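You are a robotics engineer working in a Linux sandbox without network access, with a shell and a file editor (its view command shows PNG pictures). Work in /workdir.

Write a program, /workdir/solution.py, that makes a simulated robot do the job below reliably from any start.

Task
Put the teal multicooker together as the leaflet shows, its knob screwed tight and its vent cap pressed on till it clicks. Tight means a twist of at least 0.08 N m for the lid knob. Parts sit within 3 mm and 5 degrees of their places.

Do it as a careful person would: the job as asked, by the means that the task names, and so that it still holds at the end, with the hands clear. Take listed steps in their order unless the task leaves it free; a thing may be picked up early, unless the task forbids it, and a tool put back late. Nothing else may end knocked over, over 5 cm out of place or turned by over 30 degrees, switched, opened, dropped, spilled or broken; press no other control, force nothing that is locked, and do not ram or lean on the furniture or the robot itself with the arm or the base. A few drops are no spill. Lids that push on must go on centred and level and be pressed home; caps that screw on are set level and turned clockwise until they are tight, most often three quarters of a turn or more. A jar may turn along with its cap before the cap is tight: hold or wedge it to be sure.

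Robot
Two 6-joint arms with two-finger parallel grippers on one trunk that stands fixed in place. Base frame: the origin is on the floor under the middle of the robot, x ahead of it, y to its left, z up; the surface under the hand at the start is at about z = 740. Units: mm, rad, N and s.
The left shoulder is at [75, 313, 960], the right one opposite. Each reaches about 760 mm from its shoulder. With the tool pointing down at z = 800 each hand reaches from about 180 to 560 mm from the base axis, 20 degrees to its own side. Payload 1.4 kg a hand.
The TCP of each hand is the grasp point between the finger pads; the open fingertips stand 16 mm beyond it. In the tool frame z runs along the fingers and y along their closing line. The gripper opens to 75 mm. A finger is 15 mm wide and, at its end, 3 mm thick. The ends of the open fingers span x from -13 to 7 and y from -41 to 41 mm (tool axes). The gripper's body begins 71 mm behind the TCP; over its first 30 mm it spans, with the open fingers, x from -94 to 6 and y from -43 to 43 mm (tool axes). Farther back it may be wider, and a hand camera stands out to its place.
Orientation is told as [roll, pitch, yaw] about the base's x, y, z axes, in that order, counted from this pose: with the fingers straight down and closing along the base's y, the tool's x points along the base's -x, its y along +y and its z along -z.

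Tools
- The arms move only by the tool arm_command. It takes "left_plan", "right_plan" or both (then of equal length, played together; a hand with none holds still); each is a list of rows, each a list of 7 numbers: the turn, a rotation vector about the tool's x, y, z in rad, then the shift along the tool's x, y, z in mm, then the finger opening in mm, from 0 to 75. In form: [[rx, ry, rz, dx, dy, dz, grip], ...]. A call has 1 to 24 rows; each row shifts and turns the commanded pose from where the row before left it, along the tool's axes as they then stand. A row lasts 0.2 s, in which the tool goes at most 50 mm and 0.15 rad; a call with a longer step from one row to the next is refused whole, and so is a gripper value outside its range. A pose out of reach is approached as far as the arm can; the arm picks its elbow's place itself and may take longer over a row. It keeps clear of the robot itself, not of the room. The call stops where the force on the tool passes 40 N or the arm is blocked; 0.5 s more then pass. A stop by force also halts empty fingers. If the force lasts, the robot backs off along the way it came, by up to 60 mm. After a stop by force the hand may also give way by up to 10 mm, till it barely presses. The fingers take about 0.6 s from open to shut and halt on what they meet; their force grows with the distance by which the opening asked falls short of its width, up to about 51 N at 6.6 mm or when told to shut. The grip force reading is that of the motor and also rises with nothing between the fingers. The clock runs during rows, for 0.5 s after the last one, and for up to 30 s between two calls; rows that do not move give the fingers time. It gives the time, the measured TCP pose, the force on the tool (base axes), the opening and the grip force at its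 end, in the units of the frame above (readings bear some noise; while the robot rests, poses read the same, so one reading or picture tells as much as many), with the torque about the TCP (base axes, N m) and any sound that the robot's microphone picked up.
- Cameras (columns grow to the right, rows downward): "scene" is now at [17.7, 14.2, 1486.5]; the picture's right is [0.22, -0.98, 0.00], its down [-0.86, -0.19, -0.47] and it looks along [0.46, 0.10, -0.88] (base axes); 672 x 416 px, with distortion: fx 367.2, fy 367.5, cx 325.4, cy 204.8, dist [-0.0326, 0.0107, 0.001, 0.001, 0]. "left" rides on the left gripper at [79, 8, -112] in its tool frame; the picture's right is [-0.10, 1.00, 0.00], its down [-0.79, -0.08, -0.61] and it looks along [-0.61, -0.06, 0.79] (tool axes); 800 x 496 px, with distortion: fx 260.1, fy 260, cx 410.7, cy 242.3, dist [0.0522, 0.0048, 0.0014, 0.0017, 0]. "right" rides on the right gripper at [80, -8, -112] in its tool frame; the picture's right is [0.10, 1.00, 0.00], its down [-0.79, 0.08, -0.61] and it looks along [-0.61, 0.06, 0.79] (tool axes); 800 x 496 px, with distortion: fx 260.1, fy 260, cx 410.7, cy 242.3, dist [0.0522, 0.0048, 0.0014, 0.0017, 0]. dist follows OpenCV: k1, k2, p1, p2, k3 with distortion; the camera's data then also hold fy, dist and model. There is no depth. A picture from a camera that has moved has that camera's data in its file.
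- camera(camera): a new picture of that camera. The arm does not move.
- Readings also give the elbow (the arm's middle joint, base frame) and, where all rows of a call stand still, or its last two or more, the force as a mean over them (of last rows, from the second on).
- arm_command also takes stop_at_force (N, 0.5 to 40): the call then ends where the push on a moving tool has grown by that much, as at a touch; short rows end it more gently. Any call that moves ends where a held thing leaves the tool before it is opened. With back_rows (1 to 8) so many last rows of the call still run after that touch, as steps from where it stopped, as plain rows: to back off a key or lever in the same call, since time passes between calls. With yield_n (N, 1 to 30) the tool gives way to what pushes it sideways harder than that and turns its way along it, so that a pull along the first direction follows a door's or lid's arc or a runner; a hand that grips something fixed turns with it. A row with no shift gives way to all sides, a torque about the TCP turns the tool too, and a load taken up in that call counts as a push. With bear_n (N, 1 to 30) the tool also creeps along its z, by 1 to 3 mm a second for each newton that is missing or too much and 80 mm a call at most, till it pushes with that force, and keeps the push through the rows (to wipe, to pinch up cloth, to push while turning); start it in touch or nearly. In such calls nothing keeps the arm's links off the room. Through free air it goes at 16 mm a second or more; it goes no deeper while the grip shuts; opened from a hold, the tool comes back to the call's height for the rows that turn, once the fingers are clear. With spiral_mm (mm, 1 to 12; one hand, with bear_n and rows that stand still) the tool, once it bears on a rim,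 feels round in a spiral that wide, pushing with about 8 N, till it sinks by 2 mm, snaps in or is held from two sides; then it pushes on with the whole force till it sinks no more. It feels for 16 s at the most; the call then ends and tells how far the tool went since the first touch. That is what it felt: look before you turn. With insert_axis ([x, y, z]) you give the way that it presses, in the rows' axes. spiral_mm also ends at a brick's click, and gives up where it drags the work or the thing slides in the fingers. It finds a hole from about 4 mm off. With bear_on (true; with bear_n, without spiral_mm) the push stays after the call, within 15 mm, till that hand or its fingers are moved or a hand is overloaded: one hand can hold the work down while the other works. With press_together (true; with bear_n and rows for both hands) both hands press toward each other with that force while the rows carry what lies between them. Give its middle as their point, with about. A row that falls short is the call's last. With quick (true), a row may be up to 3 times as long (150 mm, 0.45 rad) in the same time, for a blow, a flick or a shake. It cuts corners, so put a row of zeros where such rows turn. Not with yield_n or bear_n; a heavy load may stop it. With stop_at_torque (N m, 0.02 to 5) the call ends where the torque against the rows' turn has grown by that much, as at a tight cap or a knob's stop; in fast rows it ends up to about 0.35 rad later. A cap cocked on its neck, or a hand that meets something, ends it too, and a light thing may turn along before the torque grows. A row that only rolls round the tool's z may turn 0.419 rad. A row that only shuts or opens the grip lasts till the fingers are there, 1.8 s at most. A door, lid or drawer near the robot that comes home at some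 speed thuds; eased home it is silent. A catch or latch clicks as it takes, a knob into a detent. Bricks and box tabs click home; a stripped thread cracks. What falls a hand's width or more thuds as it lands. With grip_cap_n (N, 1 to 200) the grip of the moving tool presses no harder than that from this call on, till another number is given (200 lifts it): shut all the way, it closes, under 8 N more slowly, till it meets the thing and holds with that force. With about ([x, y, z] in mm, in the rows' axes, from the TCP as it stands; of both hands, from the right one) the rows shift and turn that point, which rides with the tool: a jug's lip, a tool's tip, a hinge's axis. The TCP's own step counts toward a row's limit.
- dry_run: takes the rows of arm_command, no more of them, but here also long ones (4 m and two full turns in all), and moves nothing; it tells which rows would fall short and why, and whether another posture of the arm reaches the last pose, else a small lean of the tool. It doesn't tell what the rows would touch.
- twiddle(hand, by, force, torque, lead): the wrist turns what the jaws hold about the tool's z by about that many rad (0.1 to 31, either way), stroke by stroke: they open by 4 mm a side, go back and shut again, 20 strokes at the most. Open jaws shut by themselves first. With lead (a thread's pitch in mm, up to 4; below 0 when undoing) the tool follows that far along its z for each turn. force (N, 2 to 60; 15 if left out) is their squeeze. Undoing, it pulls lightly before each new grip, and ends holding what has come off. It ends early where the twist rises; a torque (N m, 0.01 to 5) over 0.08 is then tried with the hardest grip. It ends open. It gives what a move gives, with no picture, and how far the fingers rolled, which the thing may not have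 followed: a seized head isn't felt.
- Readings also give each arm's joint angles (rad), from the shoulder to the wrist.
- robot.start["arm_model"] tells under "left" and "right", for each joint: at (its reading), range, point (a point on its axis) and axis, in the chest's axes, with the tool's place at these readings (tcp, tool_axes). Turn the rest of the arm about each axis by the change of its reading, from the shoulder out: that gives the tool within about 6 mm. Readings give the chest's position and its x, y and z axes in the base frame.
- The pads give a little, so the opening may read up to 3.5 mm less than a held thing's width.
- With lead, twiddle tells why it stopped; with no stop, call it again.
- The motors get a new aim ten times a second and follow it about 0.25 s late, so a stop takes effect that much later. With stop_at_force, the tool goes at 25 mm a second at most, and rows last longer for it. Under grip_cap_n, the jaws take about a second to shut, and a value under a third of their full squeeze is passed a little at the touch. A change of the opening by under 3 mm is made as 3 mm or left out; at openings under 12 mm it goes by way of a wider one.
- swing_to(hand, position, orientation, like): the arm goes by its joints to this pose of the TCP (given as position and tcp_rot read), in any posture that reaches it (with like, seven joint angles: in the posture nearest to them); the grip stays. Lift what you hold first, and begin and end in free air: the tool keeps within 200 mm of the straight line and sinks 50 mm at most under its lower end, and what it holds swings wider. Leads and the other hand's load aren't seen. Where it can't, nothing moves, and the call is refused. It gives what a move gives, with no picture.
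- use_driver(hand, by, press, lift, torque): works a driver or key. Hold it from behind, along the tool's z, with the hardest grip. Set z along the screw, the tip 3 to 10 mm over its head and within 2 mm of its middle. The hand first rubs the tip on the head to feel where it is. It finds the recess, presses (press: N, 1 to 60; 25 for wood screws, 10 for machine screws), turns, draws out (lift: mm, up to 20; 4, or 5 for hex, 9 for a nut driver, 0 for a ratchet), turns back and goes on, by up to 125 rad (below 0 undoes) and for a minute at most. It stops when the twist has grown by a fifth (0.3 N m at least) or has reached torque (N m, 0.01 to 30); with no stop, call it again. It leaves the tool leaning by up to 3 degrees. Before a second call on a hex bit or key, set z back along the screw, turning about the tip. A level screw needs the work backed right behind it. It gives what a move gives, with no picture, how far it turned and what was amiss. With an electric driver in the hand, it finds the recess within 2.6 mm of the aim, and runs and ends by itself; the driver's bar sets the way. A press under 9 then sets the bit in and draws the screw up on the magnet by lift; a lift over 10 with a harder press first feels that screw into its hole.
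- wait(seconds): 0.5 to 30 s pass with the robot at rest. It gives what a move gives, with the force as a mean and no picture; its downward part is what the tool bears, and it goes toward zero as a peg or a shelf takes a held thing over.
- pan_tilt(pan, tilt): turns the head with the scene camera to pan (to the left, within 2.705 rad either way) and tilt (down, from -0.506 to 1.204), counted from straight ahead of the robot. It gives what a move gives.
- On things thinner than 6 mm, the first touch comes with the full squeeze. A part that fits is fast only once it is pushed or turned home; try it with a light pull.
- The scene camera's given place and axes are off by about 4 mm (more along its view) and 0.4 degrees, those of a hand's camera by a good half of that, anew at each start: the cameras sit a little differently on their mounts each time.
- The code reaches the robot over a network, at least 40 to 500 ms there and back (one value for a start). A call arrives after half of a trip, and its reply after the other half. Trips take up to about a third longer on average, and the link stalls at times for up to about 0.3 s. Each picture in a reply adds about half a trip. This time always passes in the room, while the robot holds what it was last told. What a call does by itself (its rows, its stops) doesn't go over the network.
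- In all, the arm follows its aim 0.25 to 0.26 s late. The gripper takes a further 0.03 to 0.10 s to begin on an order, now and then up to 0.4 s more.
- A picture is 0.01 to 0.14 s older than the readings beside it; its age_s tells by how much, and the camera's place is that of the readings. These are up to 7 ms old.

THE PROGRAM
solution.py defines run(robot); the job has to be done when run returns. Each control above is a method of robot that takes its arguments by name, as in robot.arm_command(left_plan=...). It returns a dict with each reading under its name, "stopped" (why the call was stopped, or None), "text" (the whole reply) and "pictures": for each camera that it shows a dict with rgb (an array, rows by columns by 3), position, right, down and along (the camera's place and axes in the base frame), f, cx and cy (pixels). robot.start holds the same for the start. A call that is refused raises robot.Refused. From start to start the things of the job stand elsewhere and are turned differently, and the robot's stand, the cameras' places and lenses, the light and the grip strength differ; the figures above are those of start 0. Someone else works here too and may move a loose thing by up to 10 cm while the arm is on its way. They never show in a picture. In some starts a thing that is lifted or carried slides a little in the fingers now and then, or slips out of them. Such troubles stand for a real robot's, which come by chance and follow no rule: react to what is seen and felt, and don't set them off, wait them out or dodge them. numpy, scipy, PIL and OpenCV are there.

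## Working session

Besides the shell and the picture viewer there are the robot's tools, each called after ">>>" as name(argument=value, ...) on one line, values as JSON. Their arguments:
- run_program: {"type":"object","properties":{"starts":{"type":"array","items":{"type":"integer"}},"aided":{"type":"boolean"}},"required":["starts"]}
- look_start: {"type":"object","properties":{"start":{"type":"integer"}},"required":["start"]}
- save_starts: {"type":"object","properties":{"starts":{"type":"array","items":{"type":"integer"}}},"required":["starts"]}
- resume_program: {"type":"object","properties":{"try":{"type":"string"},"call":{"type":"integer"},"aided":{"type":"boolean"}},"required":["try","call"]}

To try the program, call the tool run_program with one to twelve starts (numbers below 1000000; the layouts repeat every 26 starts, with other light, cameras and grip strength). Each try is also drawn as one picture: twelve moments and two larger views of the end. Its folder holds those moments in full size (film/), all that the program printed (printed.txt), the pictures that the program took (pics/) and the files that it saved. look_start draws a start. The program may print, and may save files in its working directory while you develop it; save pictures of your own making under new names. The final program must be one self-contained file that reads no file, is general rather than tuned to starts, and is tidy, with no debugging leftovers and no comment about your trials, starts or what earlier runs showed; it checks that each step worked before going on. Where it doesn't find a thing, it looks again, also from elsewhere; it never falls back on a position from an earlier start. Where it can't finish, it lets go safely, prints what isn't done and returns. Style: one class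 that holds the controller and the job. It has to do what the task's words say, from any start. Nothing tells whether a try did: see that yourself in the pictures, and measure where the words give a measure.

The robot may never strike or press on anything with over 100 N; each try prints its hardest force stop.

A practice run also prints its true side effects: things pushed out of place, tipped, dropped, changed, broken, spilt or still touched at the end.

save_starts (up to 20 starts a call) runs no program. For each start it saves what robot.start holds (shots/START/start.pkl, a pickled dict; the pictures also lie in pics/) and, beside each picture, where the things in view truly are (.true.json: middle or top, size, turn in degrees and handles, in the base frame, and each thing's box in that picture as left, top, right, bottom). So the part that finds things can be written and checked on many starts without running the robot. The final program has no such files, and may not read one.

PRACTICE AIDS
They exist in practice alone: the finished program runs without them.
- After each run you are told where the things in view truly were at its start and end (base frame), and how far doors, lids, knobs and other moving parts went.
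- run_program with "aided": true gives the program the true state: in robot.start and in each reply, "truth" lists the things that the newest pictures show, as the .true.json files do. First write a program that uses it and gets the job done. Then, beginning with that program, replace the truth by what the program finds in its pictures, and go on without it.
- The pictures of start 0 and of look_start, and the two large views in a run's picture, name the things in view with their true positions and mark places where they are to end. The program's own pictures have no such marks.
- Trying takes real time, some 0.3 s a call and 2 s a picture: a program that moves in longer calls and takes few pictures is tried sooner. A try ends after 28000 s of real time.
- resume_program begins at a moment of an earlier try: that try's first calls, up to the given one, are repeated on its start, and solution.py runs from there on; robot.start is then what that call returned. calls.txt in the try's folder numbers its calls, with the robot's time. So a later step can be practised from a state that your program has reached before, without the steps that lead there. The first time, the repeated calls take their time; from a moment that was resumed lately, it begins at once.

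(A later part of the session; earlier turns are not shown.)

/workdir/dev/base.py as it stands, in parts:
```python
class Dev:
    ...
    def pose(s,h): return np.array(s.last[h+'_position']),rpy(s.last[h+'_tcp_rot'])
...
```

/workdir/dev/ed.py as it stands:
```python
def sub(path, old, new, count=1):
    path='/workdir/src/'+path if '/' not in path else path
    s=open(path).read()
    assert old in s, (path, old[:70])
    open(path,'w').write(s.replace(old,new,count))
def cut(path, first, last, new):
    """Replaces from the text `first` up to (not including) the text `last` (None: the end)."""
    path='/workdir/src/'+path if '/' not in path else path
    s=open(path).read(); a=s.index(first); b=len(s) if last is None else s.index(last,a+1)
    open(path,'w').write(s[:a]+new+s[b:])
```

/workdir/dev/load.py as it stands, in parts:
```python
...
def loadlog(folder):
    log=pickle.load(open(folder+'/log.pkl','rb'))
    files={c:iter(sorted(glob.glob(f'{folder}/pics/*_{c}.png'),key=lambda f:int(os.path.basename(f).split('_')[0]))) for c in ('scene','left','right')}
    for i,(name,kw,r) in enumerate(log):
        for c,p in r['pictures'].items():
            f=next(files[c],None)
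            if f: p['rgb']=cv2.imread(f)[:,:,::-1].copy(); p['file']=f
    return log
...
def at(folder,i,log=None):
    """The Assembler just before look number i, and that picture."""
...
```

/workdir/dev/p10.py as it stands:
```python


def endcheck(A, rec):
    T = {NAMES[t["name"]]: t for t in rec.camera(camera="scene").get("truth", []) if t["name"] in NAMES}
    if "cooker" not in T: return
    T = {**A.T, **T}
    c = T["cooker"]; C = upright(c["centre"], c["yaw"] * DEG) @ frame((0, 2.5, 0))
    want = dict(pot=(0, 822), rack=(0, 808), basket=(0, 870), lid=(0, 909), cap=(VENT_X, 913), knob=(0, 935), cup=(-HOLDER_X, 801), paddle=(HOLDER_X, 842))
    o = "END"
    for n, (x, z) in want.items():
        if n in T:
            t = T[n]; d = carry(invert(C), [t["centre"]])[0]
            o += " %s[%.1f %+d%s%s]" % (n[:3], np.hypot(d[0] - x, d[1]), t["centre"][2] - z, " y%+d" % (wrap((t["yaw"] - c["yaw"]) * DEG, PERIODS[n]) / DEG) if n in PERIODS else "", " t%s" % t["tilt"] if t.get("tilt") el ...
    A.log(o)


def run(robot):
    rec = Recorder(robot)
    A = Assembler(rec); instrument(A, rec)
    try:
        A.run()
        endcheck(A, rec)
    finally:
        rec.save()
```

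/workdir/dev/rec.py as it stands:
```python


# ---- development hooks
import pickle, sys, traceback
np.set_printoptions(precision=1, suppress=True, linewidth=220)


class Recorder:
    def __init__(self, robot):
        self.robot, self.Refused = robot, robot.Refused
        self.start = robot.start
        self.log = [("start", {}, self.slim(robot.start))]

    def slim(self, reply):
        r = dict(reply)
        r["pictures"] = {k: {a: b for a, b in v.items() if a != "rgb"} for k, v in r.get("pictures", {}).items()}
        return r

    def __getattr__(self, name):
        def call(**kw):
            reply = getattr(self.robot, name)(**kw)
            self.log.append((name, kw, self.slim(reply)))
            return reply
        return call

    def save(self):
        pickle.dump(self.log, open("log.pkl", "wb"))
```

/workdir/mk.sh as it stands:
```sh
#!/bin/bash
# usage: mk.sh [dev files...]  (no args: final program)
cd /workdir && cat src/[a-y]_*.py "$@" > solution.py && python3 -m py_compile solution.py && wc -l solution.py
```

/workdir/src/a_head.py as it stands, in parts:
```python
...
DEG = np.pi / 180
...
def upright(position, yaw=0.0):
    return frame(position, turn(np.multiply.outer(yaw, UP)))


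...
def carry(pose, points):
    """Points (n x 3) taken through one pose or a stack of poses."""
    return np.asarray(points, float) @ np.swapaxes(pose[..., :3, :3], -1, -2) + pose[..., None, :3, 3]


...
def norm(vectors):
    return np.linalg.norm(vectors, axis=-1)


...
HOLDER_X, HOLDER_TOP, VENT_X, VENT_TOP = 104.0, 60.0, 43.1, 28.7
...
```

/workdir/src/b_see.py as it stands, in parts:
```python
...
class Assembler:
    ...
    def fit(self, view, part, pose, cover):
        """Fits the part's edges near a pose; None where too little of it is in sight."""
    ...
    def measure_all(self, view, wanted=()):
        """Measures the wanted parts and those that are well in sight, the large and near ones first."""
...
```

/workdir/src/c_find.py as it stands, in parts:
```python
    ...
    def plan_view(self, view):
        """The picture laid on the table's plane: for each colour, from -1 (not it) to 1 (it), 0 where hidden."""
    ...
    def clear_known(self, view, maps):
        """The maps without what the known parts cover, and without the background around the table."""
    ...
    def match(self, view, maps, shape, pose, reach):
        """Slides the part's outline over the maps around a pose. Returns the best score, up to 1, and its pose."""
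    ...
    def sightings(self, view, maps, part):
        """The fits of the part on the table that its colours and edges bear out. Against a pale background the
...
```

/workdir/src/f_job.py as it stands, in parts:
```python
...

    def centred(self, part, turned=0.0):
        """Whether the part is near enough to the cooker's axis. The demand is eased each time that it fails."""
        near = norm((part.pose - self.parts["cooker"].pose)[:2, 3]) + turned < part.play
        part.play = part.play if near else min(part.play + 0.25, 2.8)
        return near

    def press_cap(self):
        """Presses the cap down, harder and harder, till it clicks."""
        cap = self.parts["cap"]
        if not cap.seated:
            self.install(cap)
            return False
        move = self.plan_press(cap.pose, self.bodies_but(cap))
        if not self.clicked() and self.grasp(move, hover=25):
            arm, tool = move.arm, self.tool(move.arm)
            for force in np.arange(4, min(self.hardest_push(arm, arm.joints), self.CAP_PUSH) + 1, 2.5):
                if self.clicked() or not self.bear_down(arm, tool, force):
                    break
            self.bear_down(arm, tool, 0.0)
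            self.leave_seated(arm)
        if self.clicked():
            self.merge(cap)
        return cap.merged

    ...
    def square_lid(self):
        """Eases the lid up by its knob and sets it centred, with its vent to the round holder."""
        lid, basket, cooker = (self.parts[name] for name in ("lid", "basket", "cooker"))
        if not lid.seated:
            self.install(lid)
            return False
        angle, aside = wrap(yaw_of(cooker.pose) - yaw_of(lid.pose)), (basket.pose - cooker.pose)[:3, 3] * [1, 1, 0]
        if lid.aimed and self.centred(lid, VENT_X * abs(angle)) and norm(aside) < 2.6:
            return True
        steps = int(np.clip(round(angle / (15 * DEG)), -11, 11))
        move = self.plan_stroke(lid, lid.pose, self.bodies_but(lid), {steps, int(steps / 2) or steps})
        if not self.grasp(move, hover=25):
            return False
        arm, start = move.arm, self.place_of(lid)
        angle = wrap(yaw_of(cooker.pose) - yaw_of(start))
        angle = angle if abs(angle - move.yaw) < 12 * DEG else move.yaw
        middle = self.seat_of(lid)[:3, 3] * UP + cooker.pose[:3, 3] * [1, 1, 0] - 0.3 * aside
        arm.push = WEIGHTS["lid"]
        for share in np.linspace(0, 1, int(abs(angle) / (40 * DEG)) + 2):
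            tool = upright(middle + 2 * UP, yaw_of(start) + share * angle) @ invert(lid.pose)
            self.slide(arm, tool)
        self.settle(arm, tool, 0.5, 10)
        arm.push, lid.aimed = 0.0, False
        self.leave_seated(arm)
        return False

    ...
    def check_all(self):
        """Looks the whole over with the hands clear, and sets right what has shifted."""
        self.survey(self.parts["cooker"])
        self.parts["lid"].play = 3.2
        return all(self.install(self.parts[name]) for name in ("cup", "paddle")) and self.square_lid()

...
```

```bash
cd /workdir; python3 - <<'EOF'
exec(open('dev/ed.py').read())
cut('f_job.py','    def centred(self, part','    def press_cap','''    def centred(self, part):
        """Whether the part is near enough to the cooker's axis, and the lid's vent to its place. The demand is eased
        each time that it fails."""
        points = [(0, 0, 0), (VENT_X * (part.name == "lid"), 0, 0)]
        near = norm((carry(part.pose, points) - carry(self.parts["cooker"].pose, points))[:, :2]).max() < part.play
        part.play = part.play if near else min(part.play + 0.25, 2.8)
        return near

''')
sub('f_job.py','self.centred(lid, VENT_X * abs(angle))','self.centred(lid)')
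sub('f_job.py','''        self.parts["lid"].play = 3.2
''','''        self.parts["lid"].play = max(self.parts["lid"].play, 2.5)
''')
EOF
cat dev/t57.py; grep -E "RECOVER|FOUND.*paddle|look (scene|left|right).*pad" runs/044_start268/trace.txt | sed -E 's/ +/ /g' | cut -c1-200 | head -40
```

```text
exec(open('/workdir/dev/load.py').read())
F='/workdir/runs/044_start268'; log=loadlog(F); ims=[]
for i in [int(a) for a in sys.argv[1:]]:
    A,v=at(F,i,log); A.measure_all(v); p=A.parts['paddle']; p.pose=None
    maps=A.plan_view(v)
    if A.bounds is None: A.find_parts(v); p.pose=None
    free=A.clear_known(v,maps); cover=np.diag([5,5,0,0,0,8*DEG])**2+A.MODEL_NOISE
    o=''
    for score,pose in A.search(v,free,p):
        f=A.fit(v,p,pose,cover); o+=' %s y%.0f %.2f/%.2f'%(pose[:2,3].round(),yaw_of(pose)/DEG,score,f.share if f else 0)
    T=upright((398,543,740),132*DEG)
    f=A.fit(v,p,T,cover); s=A.match(v,free,p.shape,T,15)[0]
    print(i,v.camera,o,'| at truth %.2f/%s'%(s,f and '%.2f'%f.share))
    if f:
        px=A.pixels(v,carry(invert(A.eye_of(v))@T,[p.shape.middle]))[0]
        im=status(A,v,p,f.pose,s=4,crop=False); im=cv2.copyMakeBorder(im,300,300,300,300,0); x,y=(px*4).astype(int).clip(0,[im.shape[1]-600,im.shape[0]-600]); ims.append(im[y:y+600,x+50:x+550])
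sheet(ims,3)
581 RECOVER Setback: the paddle can't be found.
623 RECOVER Setback: the paddle can't be found.
626 FOUND scene paddle [699. 66.9 740. ] yaw 88 share 0.52 [396.0, 548.0, 807.0]
628 look left pad0.58 | paddle [698.4 74.7 740. ] ERR [ 302.4 -473.3 0.4] ttilt 0 dyaw 42
635 look left pad0.39 | paddle [698.4 74.7 740. ] ERR [ 302.4 -473.3 0.4] ttilt 0 dyaw 42
635 RECOVER Setback: the paddle isn't where it was.
639 FOUND scene paddle [698.8 67. 740. ] yaw 88 share 0.52 [396.0, 548.0, 807.0]
641 look left pad0.47 | paddle [698.9 67.3 740. ] ERR [ 302.9 -480.7 0.4] ttilt 0 dyaw 41
644 look left pad0.39 | paddle [698.9 67.3 740. ] ERR [ 302.9 -480.7 0.4] ttilt 0 dyaw 41
644 RECOVER Setback: the paddle isn't where it was.
649 FOUND left paddle [398.1 542.4 740. ] yaw 132 share 0.51 [396.0, 548.0, 807.0]
651 look left pad0.80 | paddle [398.7 544.1 740. ] ERR [ 2.7 -3.9 0.4] ttilt 0 dyaw -1
654 look scene coo0.71 lid0.94 bas1.00 pad0.76 cup0.99 
656 look left pad0.86 cup0.97 | paddle [398.6 543.8 740. ] ERR [ 2.6 -4.2 0.4] ttilt 0 dyaw -1
659 look left pad0.87 cup0.98 | paddle [398.5 543.8 740. ] ERR [ 2.5 -4.2 0.4] ttilt 0 dyaw -1
661 look left pad0.84 cup0.96 | paddle [398.5 543.7 740. ] ERR [ 2.5 -4.3 0.4] ttilt 0 dyaw -1
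664 look left pad0.85 cup0.98 | paddle [397.9 542.4 739.9] inhand [ -1.4 0.3 109.8] [ 0.2 -0. -0.1] ERR [ 3. -4.4 -0.7] ttilt 0 dyaw 0
667 look left pad0.90 cup0.97 | paddle [397.3 542. 760.2] inhand [ -1.4 0.2 109.4] [ 0.2 -0.1 -0.1] ERR [ 2.6 -4.5 0.5] ttilt 0 dyaw -0
669 look left pad0.87 | paddle [370.2 423.3 765.2] inhand [ -1.5 0.2 109.2] [ 0.2 -0.1 -0.1] ERR [ 1.7 -6.8 0.5] ttilt 1 dyaw -0
679 look left pad0.78 | paddle [373.4 421. 740. ] ERR [ 1.4 -7. 0.4] ttilt 0 dyaw 0
681 look scene coo0.71 lid0.93 bas1.00 pad0.94 cup0.99 
683 look left pad0.85 | paddle [373.4 421.6 740. ] ERR [ 1.4 -6.4 0.4] ttilt 0 dyaw 1
685 look left pad0.83 | paddle [373.4 421.4 740. ] ERR [ 1.4 -6.6 0.4] ttilt 0 dyaw 1
687 look left pad0.82 | paddle [373.4 421.3 740. ] ERR [ 1.4 -6.7 0.4] ttilt 0 dyaw 0
689 look left pad0.86 | paddle [373. 421.6 740.1] inhand [55. 0.3 97.9] [-0.3 0.1 -0.3] ERR [ 1.2 -5.4 -0.6] ttilt 0 dyaw -0
692 look left pad0.92 | paddle [370.8 423.1 760.4] inhand [54.9 0.3 97.8] [-0.4 0. -0.3] ERR [ 1.4 -5.8 0.8] ttilt 1 dyaw -0
695 look left coo0.72 pad0.94 lid0.72 bas0.98 | paddle [452.6 15.2 815. ] off [ 5.9 -10.9 40.3] tilt 0.4 yaw 0.0 inhand [54.8 0.4 97.6] [-0.5 -0.1 -0.4] ERR [-3. -7.8 2.3] ttilt 0 dyaw 0 | cooker [396
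698 look left coo0.65 lid0.79 pad0.93 bas0.99 | paddle [444.6 23.8 807. ] off [-2.2 -2.5 32.3] tilt 0.3 yaw 0.1 inhand [54.8 0.3 97.5] [-0.4 -0.1 -0.5] ERR [-2.1 -7. 1.4] ttilt 0 dyaw 0 | cooker [396.
707 look left coo0.73 lid0.72 pad0.90 bas0.96 | paddle [446.3 25.9 777. ] off [-0.6 -0.4 2.3] tilt 0.3 yaw -0.5 inhand [54.8 0.3 97.7] [-0.4 -0.1 -0.4] ERR [-2.8 -7.7 1.4] ttilt 0 dyaw -0 | cooker [39
711 look left coo0.73 lid0.87 bas0.94 pad0.89 | cooker [396.2 117.1 740. ] ERR [-1.1 -6.2 2.4] ttilt 0 dyaw -1 | paddle [448.6 26.9 774.8] off [1.8 0.7 0.1] tilt 0.0 yaw -0.5 ERR [-0.4 -7. 0.1] ttilt 
713 look scene coo0.68 lid0.94 bas0.96 pad0.98 cup0.99 
714 look scene coo0.67 lid0.94 bas0.99 pad0.98 cup0.99 
715 look scene coo0.68 lid0.95 bas0.99 pad0.98 cup0.99 
716 look scene coo0.69 lid0.95 bas0.99 pad0.98 cup0.99 
```

```bash
cd /workdir; cat > dev/t60.py <<'EOF'
exec(open('/workdir/dev/load.py').read())
F='/workdir/runs/044_start268'; log=loadlog(F); ims=[]
looks=[i for i,(n,k,r) in enumerate(log) if n=='camera' and (i<40 or 540<i<626)]
for i in looks:
    A,v=at(F,i,log)
    if A.bounds is None or A.parts['paddle'].pose is not None or any(a.held for a in A.arms.values()): continue
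    A.measure_all(v); p=A.parts['paddle']; p.enough=0.55; p.refuted=[]
    free=A.clear_known(v,A.plan_view(v)); cover=np.diag([5,5,0,0,0,8*DEG])**2+A.MODEL_NOISE
    T=upright((398,543,740),132*DEG); f=A.fit(v,p,T,cover); s=A.match(v,free,p.shape,T,15)[0]
    if not f: continue
    S=sorted(A.sightings(v,free,p),key=lambda e:-e[0])
    print(i,v.camera,'truth %.2f/%.2f'%(s,f.share),[(round(float(e[0]),2),e[2].pose[:2,3].round().tolist()) for e in S[:3]])
EOF
python3 dev/t60.py
```

```text
6 left truth 0.40/0.48 [(1.11, [398.0, 543.0]), (1.06, [397.0, 543.0])]
30 right truth 0.25/0.54 []
34 left truth 0.25/0.50 []
541 scene truth 0.40/0.62 [(1.27, [399.0, 543.0]), (1.22, [399.0, 543.0]), (1.12, [399.0, 543.0])]
542 scene truth 0.40/0.63 [(1.28, [399.0, 543.0]), (1.22, [400.0, 544.0]), (1.13, [399.0, 543.0])]
544 left truth 0.37/0.48 [(1.13, [690.0, 211.0]), (1.09, [690.0, 211.0]), (1.09, [690.0, 211.0])]
568 right truth 0.19/0.59 []
572 left truth 0.21/0.44 []
578 left truth 0.31/0.68 []
584 scene truth 0.40/0.59 [(1.26, [399.0, 543.0]), (1.22, [399.0, 542.0]), (1.13, [399.0, 543.0])]
586 left truth 0.37/0.50 [(1.13, [398.0, 544.0]), (1.11, [398.0, 543.0])]
610 right truth 0.19/0.61 []
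614 left truth 0.20/0.34 []
620 left truth 0.26/0.80 []
```

```bash
cd /workdir; rm -rf dev/src_046; cp -r src dev/src_046; ./mk.sh dev/rec.py dev/dbg.py dev/p10.py
```

```text
2115 solution.py
```

>>> run_program(starts=[300,301,302,303,304,305,306,307,308,309,310,311], aided=true)

```text
start 300: the program ran to its end; ended at 794 s after 516 calls; force stops 0; side effects: none; picture: runs/046_start300/film.png
truly, at the start (base frame, mm): mini multicooker middle [418.0, 103.0, 792.0], turned -90.0 degrees; inner pot middle [345.0, 392.0, 782.0], turned 46.0 degrees; steam rack middle [554.0, -111.0, 765.0], turned 73.0 degrees; steamer basket middle [529.0, 336.0, 763.0], turned -97.0 degrees; steel lid middle [309.0, -158.0, 763.0], turned -8.0 degrees; drip cup middle [558.0, 505.0, 766.0], turned -98.0 degrees; rice paddle middle [492.0, 490.0, 807.0], turned 53.0 degrees; vent cap middle [286.0, -274.0, 749.0], turned 46.0 degrees; lid knob middle [424.0, -92.0, 755.0], turned 114.0 degrees
truly, at the end (base frame, mm): mini multicooker middle [418.0, 103.0, 792.0], turned -90.0 degrees; inner pot middle [420.0, 103.0, 822.0], turned -32.0 degrees; steamer basket middle [421.0, 102.0, 870.0], turned -139.0 degrees; steel lid middle [421.0, 103.0, 909.0], turned -90.0 degrees; drip cup middle [420.0, 207.0, 801.0], turned 180.0 degrees; rice paddle middle [421.0, -2.0, 842.0], turned 90.0 degrees; vent cap middle [421.0, 60.0, 913.0], turned -179.0 degrees; lid knob middle [421.0, 103.0, 935.0], turned 130.0 degrees
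The multicooker is together.

start 301: the program ran to its end; ended at 807 s after 546 calls; force stops 0; side effects: none; picture: runs/046_start301/film.png
truly, at the start (base frame, mm): mini multicooker middle [365.0, 81.0, 792.0], turned 29.0 degrees; inner pot middle [331.0, 441.0, 782.0], turned -14.0 degrees; steam rack middle [424.0, -164.0, 765.0], turned -91.0 degrees; steamer basket middle [549.0, 300.0, 763.0], turned -88.0 degrees; steel lid middle [431.0, -337.0, 763.0], turned 107.0 degrees; drip cup middle [456.0, 418.0, 766.0], turned -44.0 degrees; rice paddle middle [549.0, 419.0, 807.0], turned 67.0 degrees; vent cap middle [563.0, -297.0, 749.0], turned 6.0 degrees; lid knob middle [560.0, -13.0, 755.0], turned 78.0 degrees
truly, at the end (base frame, mm): mini multicooker middle [351.0, 168.0, 792.0], turned -76.0 degrees; inner pot middle [354.0, 170.0, 822.0], turned -91.0 degrees; steamer basket middle [353.0, 170.0, 870.0], turned -111.0 degrees; steel lid middle [352.0, 170.0, 909.0], turned -76.0 degrees; drip cup middle [328.0, 269.0, 801.0], turned -76.0 degrees; rice paddle middle [381.0, 68.0, 842.0], turned 104.0 degrees; vent cap middle [363.0, 128.0, 913.0], turned 66.0 degrees; lid knob middle [352.0, 170.0, 935.0], turned 107.0 degrees
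Setback: the rack isn't where it was.
The multicooker is together.

start 302: the program ran to its end; ended at 1009 s after 571 calls; force stops 0; side effects: none; picture: runs/046_start302/film.png
truly, at the start (base frame, mm): mini multicooker middle [410.0, 86.0, 792.0], turned 2.0 degrees; inner pot middle [303.0, 286.0, 782.0], turned 104.0 degrees; steam rack middle [547.0, -178.0, 765.0], turned -80.0 degrees; steamer basket middle [497.0, 325.0, 763.0], turned -24.0 degrees; steel lid middle [379.0, -166.0, 763.0], turned -13.0 degrees; drip cup middle [519.0, 461.0, 766.0], turned -102.0 degrees; rice paddle middle [589.0, 477.0, 807.0], turned -148.0 degrees; vent cap middle [511.0, -77.0, 749.0], turned -77.0 degrees; lid knob middle [407.0, -288.0, 755.0], turned -119.0 degrees; rice cooker cord middle [604.0, 738.0, 922.0]
truly, at the end (base frame, mm): mini multicooker middle [368.0, 72.0, 792.0], turned -76.0 degrees; inner pot middle [370.0, 71.0, 822.0], turned 117.0 degrees; steamer basket middle [371.0, 72.0, 870.0], turned -105.0 degrees; steel lid middle [371.0, 73.0, 909.0], turned -77.0 degrees; drip cup middle [346.0, 173.0, 801.0], turned -166.0 degrees; rice paddle middle [395.0, -28.0, 842.0], turned -76.0 degrees; vent cap middle [381.0, 31.0, 913.0], turned -47.0 degrees; lid knob middle [371.0, 73.0, 935.0], turned -60.0 degrees
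Setback: the knob isn't where it was.
The multicooker is together.

start 303: the program ran to its end; ended at 863 s after 530 calls; force stops 0; side effects: none; picture: runs/046_start303/film.png
truly, at the start (base frame, mm): mini multicooker middle [438.0, 77.0, 792.0], turned 136.0 degrees; inner pot middle [367.0, 316.0, 782.0], turned -91.0 degrees; steam rack middle [538.0, -172.0, 765.0], turned -88.0 degrees; steamer basket middle [550.0, 347.0, 763.0], turned -125.0 degrees; steel lid middle [369.0, -274.0, 763.0], turned -167.0 degrees; drip cup middle [350.0, 515.0, 766.0], turned 150.0 degrees; rice paddle middle [286.0, 446.0, 807.0], turned -67.0 degrees; vent cap middle [410.0, -106.0, 749.0], turned -83.0 degrees; lid knob middle [508.0, -348.0, 755.0], turned -112.0 degrees; leaflet middle [736.0, -170.0, 873.0], turned 90.0 degrees
truly, at the end (base frame, mm): mini multicooker middle [338.0, 38.0, 792.0], turned 75.0 degrees; inner pot middle [335.0, 38.0, 822.0], turned -121.0 degrees; steamer basket middle [336.0, 38.0, 870.0], turned -151.0 degrees; steel lid middle [336.0, 40.0, 909.0], turned 75.0 degrees; drip cup middle [307.0, -61.0, 801.0], turned 75.0 degrees; rice paddle middle [363.0, 139.0, 842.0], turned -105.0 degrees; vent cap middle [347.0, 81.0, 913.0], turned -51.0 degrees; lid knob middle [336.0, 40.0, 935.0], turned -67.0 degrees
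Setback: the rack isn't where it was.
Setback: the cup isn't where it was.
The multicooker is together.

start 304: the program ran to its end; ended at 907 s after 514 calls; force stops 0; side effects: none; picture: runs/046_start304/film.png
truly, at the start (base frame, mm): mini multicooker middle [447.0, -30.0, 792.0], turned -90.0 degrees; inner pot middle [336.0, 217.0, 782.0], turned 89.0 degrees; steam rack middle [510.0, -266.0, 765.0], turned -118.0 degrees; steamer basket middle [529.0, 239.0, 763.0], turned 84.0 degrees; steel lid middle [321.0, -361.0, 763.0], turned -1.0 degrees; drip cup middle [306.0, 363.0, 766.0], turned 134.0 degrees; rice paddle middle [452.0, 358.0, 807.0], turned -148.0 degrees; vent cap middle [604.0, -63.0, 749.0], turned 110.0 degrees; lid knob middle [443.0, -428.0, 755.0], turned -56.0 degrees; rice cooker cord middle [604.0, 638.0, 922.0]; leaflet middle [736.0, -270.0, 873.0], turned 90.0 degrees
truly, at the end (base frame, mm): mini multicooker middle [329.0, -37.0, 792.0], turned -134.0 degrees; inner pot middle [330.0, -39.0, 822.0], turned 89.0 degrees; steamer basket middle [331.0, -39.0, 870.0], turned 30.0 degrees; steel lid middle [331.0, -40.0, 909.0], turned -134.0 degrees; drip cup middle [403.0, 36.0, 801.0], turned -43.0 degrees; rice paddle middle [260.0, -114.0, 842.0], turned -134.0 degrees; vent cap middle [301.0, -71.0, 913.0], turned 154.0 degrees; lid knob middle [331.0, -40.0, 935.0], turned 5.0 degrees
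The multicooker is together.

start 305: the program ran to its end; ended at 1007 s after 524 calls; force stops 0; side effects: none; picture: runs/046_start305/film.png
truly, at the start (base frame, mm): mini multicooker middle [484.0, 159.0, 792.0], turned 10.0 degrees; inner pot middle [344.0, 375.0, 782.0], turned 4.0 degrees; steam rack middle [535.0, -144.0, 765.0], turned -104.0 degrees; steamer basket middle [543.0, 422.0, 763.0], turned 14.0 degrees; steel lid middle [363.0, -63.0, 763.0], turned -166.0 degrees; drip cup middle [560.0, 551.0, 766.0], turned 10.0 degrees; rice paddle middle [356.0, 557.0, 807.0], turned -50.0 degrees; vent cap middle [410.0, -197.0, 749.0], turned -147.0 degrees; lid knob middle [418.0, -253.0, 755.0], turned 53.0 degrees
truly, at the end (base frame, mm): mini multicooker middle [363.0, 155.0, 792.0], turned -76.0 degrees; inner pot middle [366.0, 157.0, 822.0], turned -82.0 degrees; steamer basket middle [365.0, 156.0, 870.0], turned -67.0 degrees; steel lid middle [364.0, 156.0, 909.0], turned -76.0 degrees; drip cup middle [341.0, 257.0, 801.0], turned -76.0 degrees; rice paddle middle [392.0, 55.0, 842.0], turned -75.0 degrees; vent cap middle [375.0, 114.0, 913.0], turned -84.0 degrees; lid knob middle [364.0, 156.0, 935.0], turned 115.0 degrees
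The multicooker is together.

start 306: the program ran to its end; ended at 737 s after 420 calls; force stops 0; side effects: none; picture: runs/046_start306/film.png
truly, at the start (base frame, mm): mini multicooker middle [458.0, 129.0, 792.0], turned -165.0 degrees; inner pot middle [303.0, 395.0, 782.0], turned 166.0 degrees; steam rack middle [525.0, -85.0, 765.0], turned -81.0 degrees; steamer basket middle [540.0, 355.0, 763.0], turned -90.0 degrees; steel lid middle [367.0, -125.0, 763.0], turned 97.0 degrees; drip cup middle [423.0, 401.0, 766.0], turned 45.0 degrees; rice paddle middle [436.0, 307.0, 807.0], turned -8.0 degrees; vent cap middle [506.0, -243.0, 749.0], turned 67.0 degrees; lid knob middle [347.0, -273.0, 755.0], turned -12.0 degrees
truly, at the end (base frame, mm): mini multicooker middle [392.0, 194.0, 792.0], turned -164.0 degrees; inner pot middle [394.0, 193.0, 822.0], turned 57.0 degrees; steamer basket middle [393.0, 193.0, 870.0], turned -132.0 degrees; steel lid middle [392.0, 194.0, 909.0], turned -164.0 degrees; drip cup middle [423.0, 401.0, 766.0], turned 45.0 degrees; rice paddle middle [436.0, 307.0, 807.0], turned -8.0 degrees; vent cap middle [351.0, 181.0, 913.0], turned 109.0 degrees; lid knob middle [392.0, 194.0, 935.0], turned 33.0 degrees
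Setback: the cooker isn't where it was.
Setback: there is no way to move the cup.
Setback: there is no way to move the cup.
Setback: there is no way to move the cup.
Setback: there is no way to move the cup.
Setback: there is no way to move the cup.
Setback: there is no way to move the cup.
Setback: there is no way to move the cup.
Not done: putting the cup in its place, putting the paddle in its place, checking the whole.

start 307: the program ran to its end; ended at 806 s after 536 calls; force stops 0; side effects: none; picture: runs/046_start307/film.png
truly, at the start (base frame, mm): mini multicooker middle [474.0, 72.0, 792.0], turned -3.0 degrees; inner pot middle [382.0, 261.0, 782.0], turned 11.0 degrees; steam rack middle [611.0, -210.0, 765.0], turned -84.0 degrees; steamer basket middle [560.0, 304.0, 763.0], turned -88.0 degrees; steel lid middle [426.0, -198.0, 763.0], turned -55.0 degrees; drip cup middle [376.0, 453.0, 766.0], turned -157.0 degrees; rice paddle middle [495.0, 418.0, 807.0], turned -124.0 degrees; vent cap middle [561.0, -83.0, 749.0], turned 52.0 degrees; lid knob middle [503.0, -332.0, 755.0], turned -17.0 degrees
truly, at the end (base frame, mm): mini multicooker middle [374.0, 21.0, 792.0], turned -120.0 degrees; inner pot middle [376.0, 19.0, 822.0], turned 12.0 degrees; steamer basket middle [376.0, 20.0, 870.0], turned -125.0 degrees; steel lid middle [376.0, 21.0, 909.0], turned -120.0 degrees; drip cup middle [429.0, 109.0, 801.0], turned 60.0 degrees; rice paddle middle [325.0, -71.0, 842.0], turned -120.0 degrees; vent cap middle [355.0, -17.0, 913.0], turned 86.0 degrees; lid knob middle [376.0, 21.0, 935.0], turned 29.0 degrees
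Setback: the rack slipped out of the fingers.
The multicooker is together.

start 308: the program ran to its end; ended at 793 s after 515 calls; force stops 0; side effects: none; picture: runs/046_start308/film.png
truly, at the start (base frame, mm): mini multicooker middle [457.0, 68.0, 792.0], turned -162.0 degrees; inner pot middle [365.0, 326.0, 782.0], turned -138.0 degrees; steam rack middle [536.0, -161.0, 765.0], turned -174.0 degrees; steamer basket middle [541.0, 317.0, 763.0], turned -90.0 degrees; steel lid middle [323.0, -141.0, 763.0], turned 173.0 degrees; drip cup middle [585.0, 461.0, 766.0], turned 157.0 degrees; rice paddle middle [504.0, 442.0, 807.0], turned -20.0 degrees; vent cap middle [440.0, -235.0, 749.0], turned 173.0 degrees; lid knob middle [596.0, -317.0, 755.0], turned -10.0 degrees; rice cooker cord middle [604.0, 738.0, 922.0]
truly, at the end (base frame, mm): mini multicooker middle [348.0, 105.0, 792.0], turned -90.0 degrees; inner pot middle [350.0, 106.0, 822.0], turned -153.0 degrees; steamer basket middle [349.0, 107.0, 870.0], turned -110.0 degrees; steel lid middle [349.0, 106.0, 909.0], turned -90.0 degrees; drip cup middle [350.0, 209.0, 801.0], turned 0.0 degrees; rice paddle middle [351.0, 1.0, 842.0], turned -90.0 degrees; vent cap middle [349.0, 63.0, 913.0], turned -123.0 degrees; lid knob middle [349.0, 106.0, 935.0], turned 50.0 degrees
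The multicooker is together.

start 309: the program ran to its end; ended at 824 s after 538 calls; force stops 0; side effects: none; picture: runs/046_start309/film.png
truly, at the start (base frame, mm): mini multicooker middle [485.0, 71.0, 792.0], turned -177.0 degrees; inner pot middle [366.0, 361.0, 782.0], turned -91.0 degrees; steam rack middle [551.0, -214.0, 765.0], turned -4.0 degrees; steamer basket middle [547.0, 253.0, 763.0], turned -95.0 degrees; steel lid middle [358.0, -159.0, 763.0], turned 49.0 degrees; drip cup middle [569.0, 398.0, 766.0], turned 60.0 degrees; rice paddle middle [423.0, 250.0, 807.0], turned 85.0 degrees; vent cap middle [400.0, -327.0, 749.0], turned 13.0 degrees; lid knob middle [536.0, -63.0, 755.0], turned 137.0 degrees; rice cooker plug middle [524.0, 670.0, 963.0], turned 90.0 degrees; rice cooker cord middle [604.0, 688.0, 922.0]
truly, at the end (base frame, mm): mini multicooker middle [348.0, 110.0, 792.0], turned -75.0 degrees; inner pot middle [351.0, 111.0, 822.0], turned -121.0 degrees; steamer basket middle [350.0, 111.0, 870.0], turned 166.0 degrees; steel lid middle [348.0, 110.0, 909.0], turned -75.0 degrees; drip cup middle [323.0, 211.0, 801.0], turned 16.0 degrees; rice paddle middle [379.0, 11.0, 842.0], turned 106.0 degrees; vent cap middle [359.0, 69.0, 913.0], turned 76.0 degrees; lid knob middle [348.0, 110.0, 935.0], turned 169.0 degrees
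The multicooker is together.

start 310: the program ran to its end; ended at 998 s after 515 calls; force stops 0; side effects: none; picture: runs/046_start310/film.png
truly, at the start (base frame, mm): mini multicooker middle [374.0, 137.0, 792.0], turned 174.0 degrees; inner pot middle [325.0, 350.0, 782.0], turned -97.0 degrees; steam rack middle [525.0, -72.0, 765.0], turned -91.0 degrees; steamer basket middle [507.0, 345.0, 763.0], turned 8.0 degrees; steel lid middle [301.0, -128.0, 763.0], turned 165.0 degrees; drip cup middle [574.0, 487.0, 766.0], turned -38.0 degrees; rice paddle middle [361.0, 518.0, 807.0], turned 134.0 degrees; vent cap middle [590.0, -182.0, 749.0], turned 117.0 degrees; lid knob middle [462.0, -237.0, 755.0], turned 35.0 degrees
truly, at the end (base frame, mm): mini multicooker middle [352.0, 104.0, 792.0], turned -75.0 degrees; inner pot middle [354.0, 104.0, 822.0], turned 166.0 degrees; steamer basket middle [354.0, 104.0, 870.0], turned -52.0 degrees; steel lid middle [355.0, 104.0, 909.0], turned -75.0 degrees; drip cup middle [329.0, 205.0, 801.0], turned -165.0 degrees; rice paddle middle [382.0, 5.0, 842.0], turned 105.0 degrees; vent cap middle [366.0, 63.0, 913.0], turned 176.0 degrees; lid knob middle [355.0, 104.0, 935.0], turned 94.0 degrees
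Setback: the basket isn't where it was.
The multicooker is together.

start 311: the program ran to its end; ended at 1022 s after 524 calls; force stops 0; side effects: none; picture: runs/046_start311/film.png
truly, at the start (base frame, mm): mini multicooker middle [431.0, 85.0, 792.0], turned -100.0 degrees; inner pot middle [380.0, 308.0, 782.0], turned -89.0 degrees; steam rack middle [550.0, -175.0, 765.0], turned 94.0 degrees; steamer basket middle [558.0, 436.0, 763.0], turned 81.0 degrees; steel lid middle [334.0, -167.0, 763.0], turned -170.0 degrees; drip cup middle [433.0, 442.0, 766.0], turned -173.0 degrees; rice paddle middle [504.0, 317.0, 807.0], turned -48.0 degrees; vent cap middle [563.0, 170.0, 749.0], turned -2.0 degrees; lid knob middle [553.0, -273.0, 755.0], turned 87.0 degrees; rice cooker cord middle [604.0, 738.0, 922.0]
truly, at the end (base frame, mm): mini multicooker middle [431.0, 85.0, 792.0], turned -100.0 degrees; inner pot middle [432.0, 85.0, 822.0], turned -101.0 degrees; steamer basket middle [433.0, 84.0, 870.0], turned 3.0 degrees; steel lid middle [434.0, 85.0, 909.0], turned -101.0 degrees; drip cup middle [452.0, 188.0, 801.0], turned 80.0 degrees; rice paddle middle [416.0, -17.0, 842.0], turned -100.0 degrees; vent cap middle [426.0, 43.0, 913.0], turned -14.0 degrees; lid knob middle [434.0, 85.0, 935.0], turned 137.0 degrees
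The multicooker is together.
```

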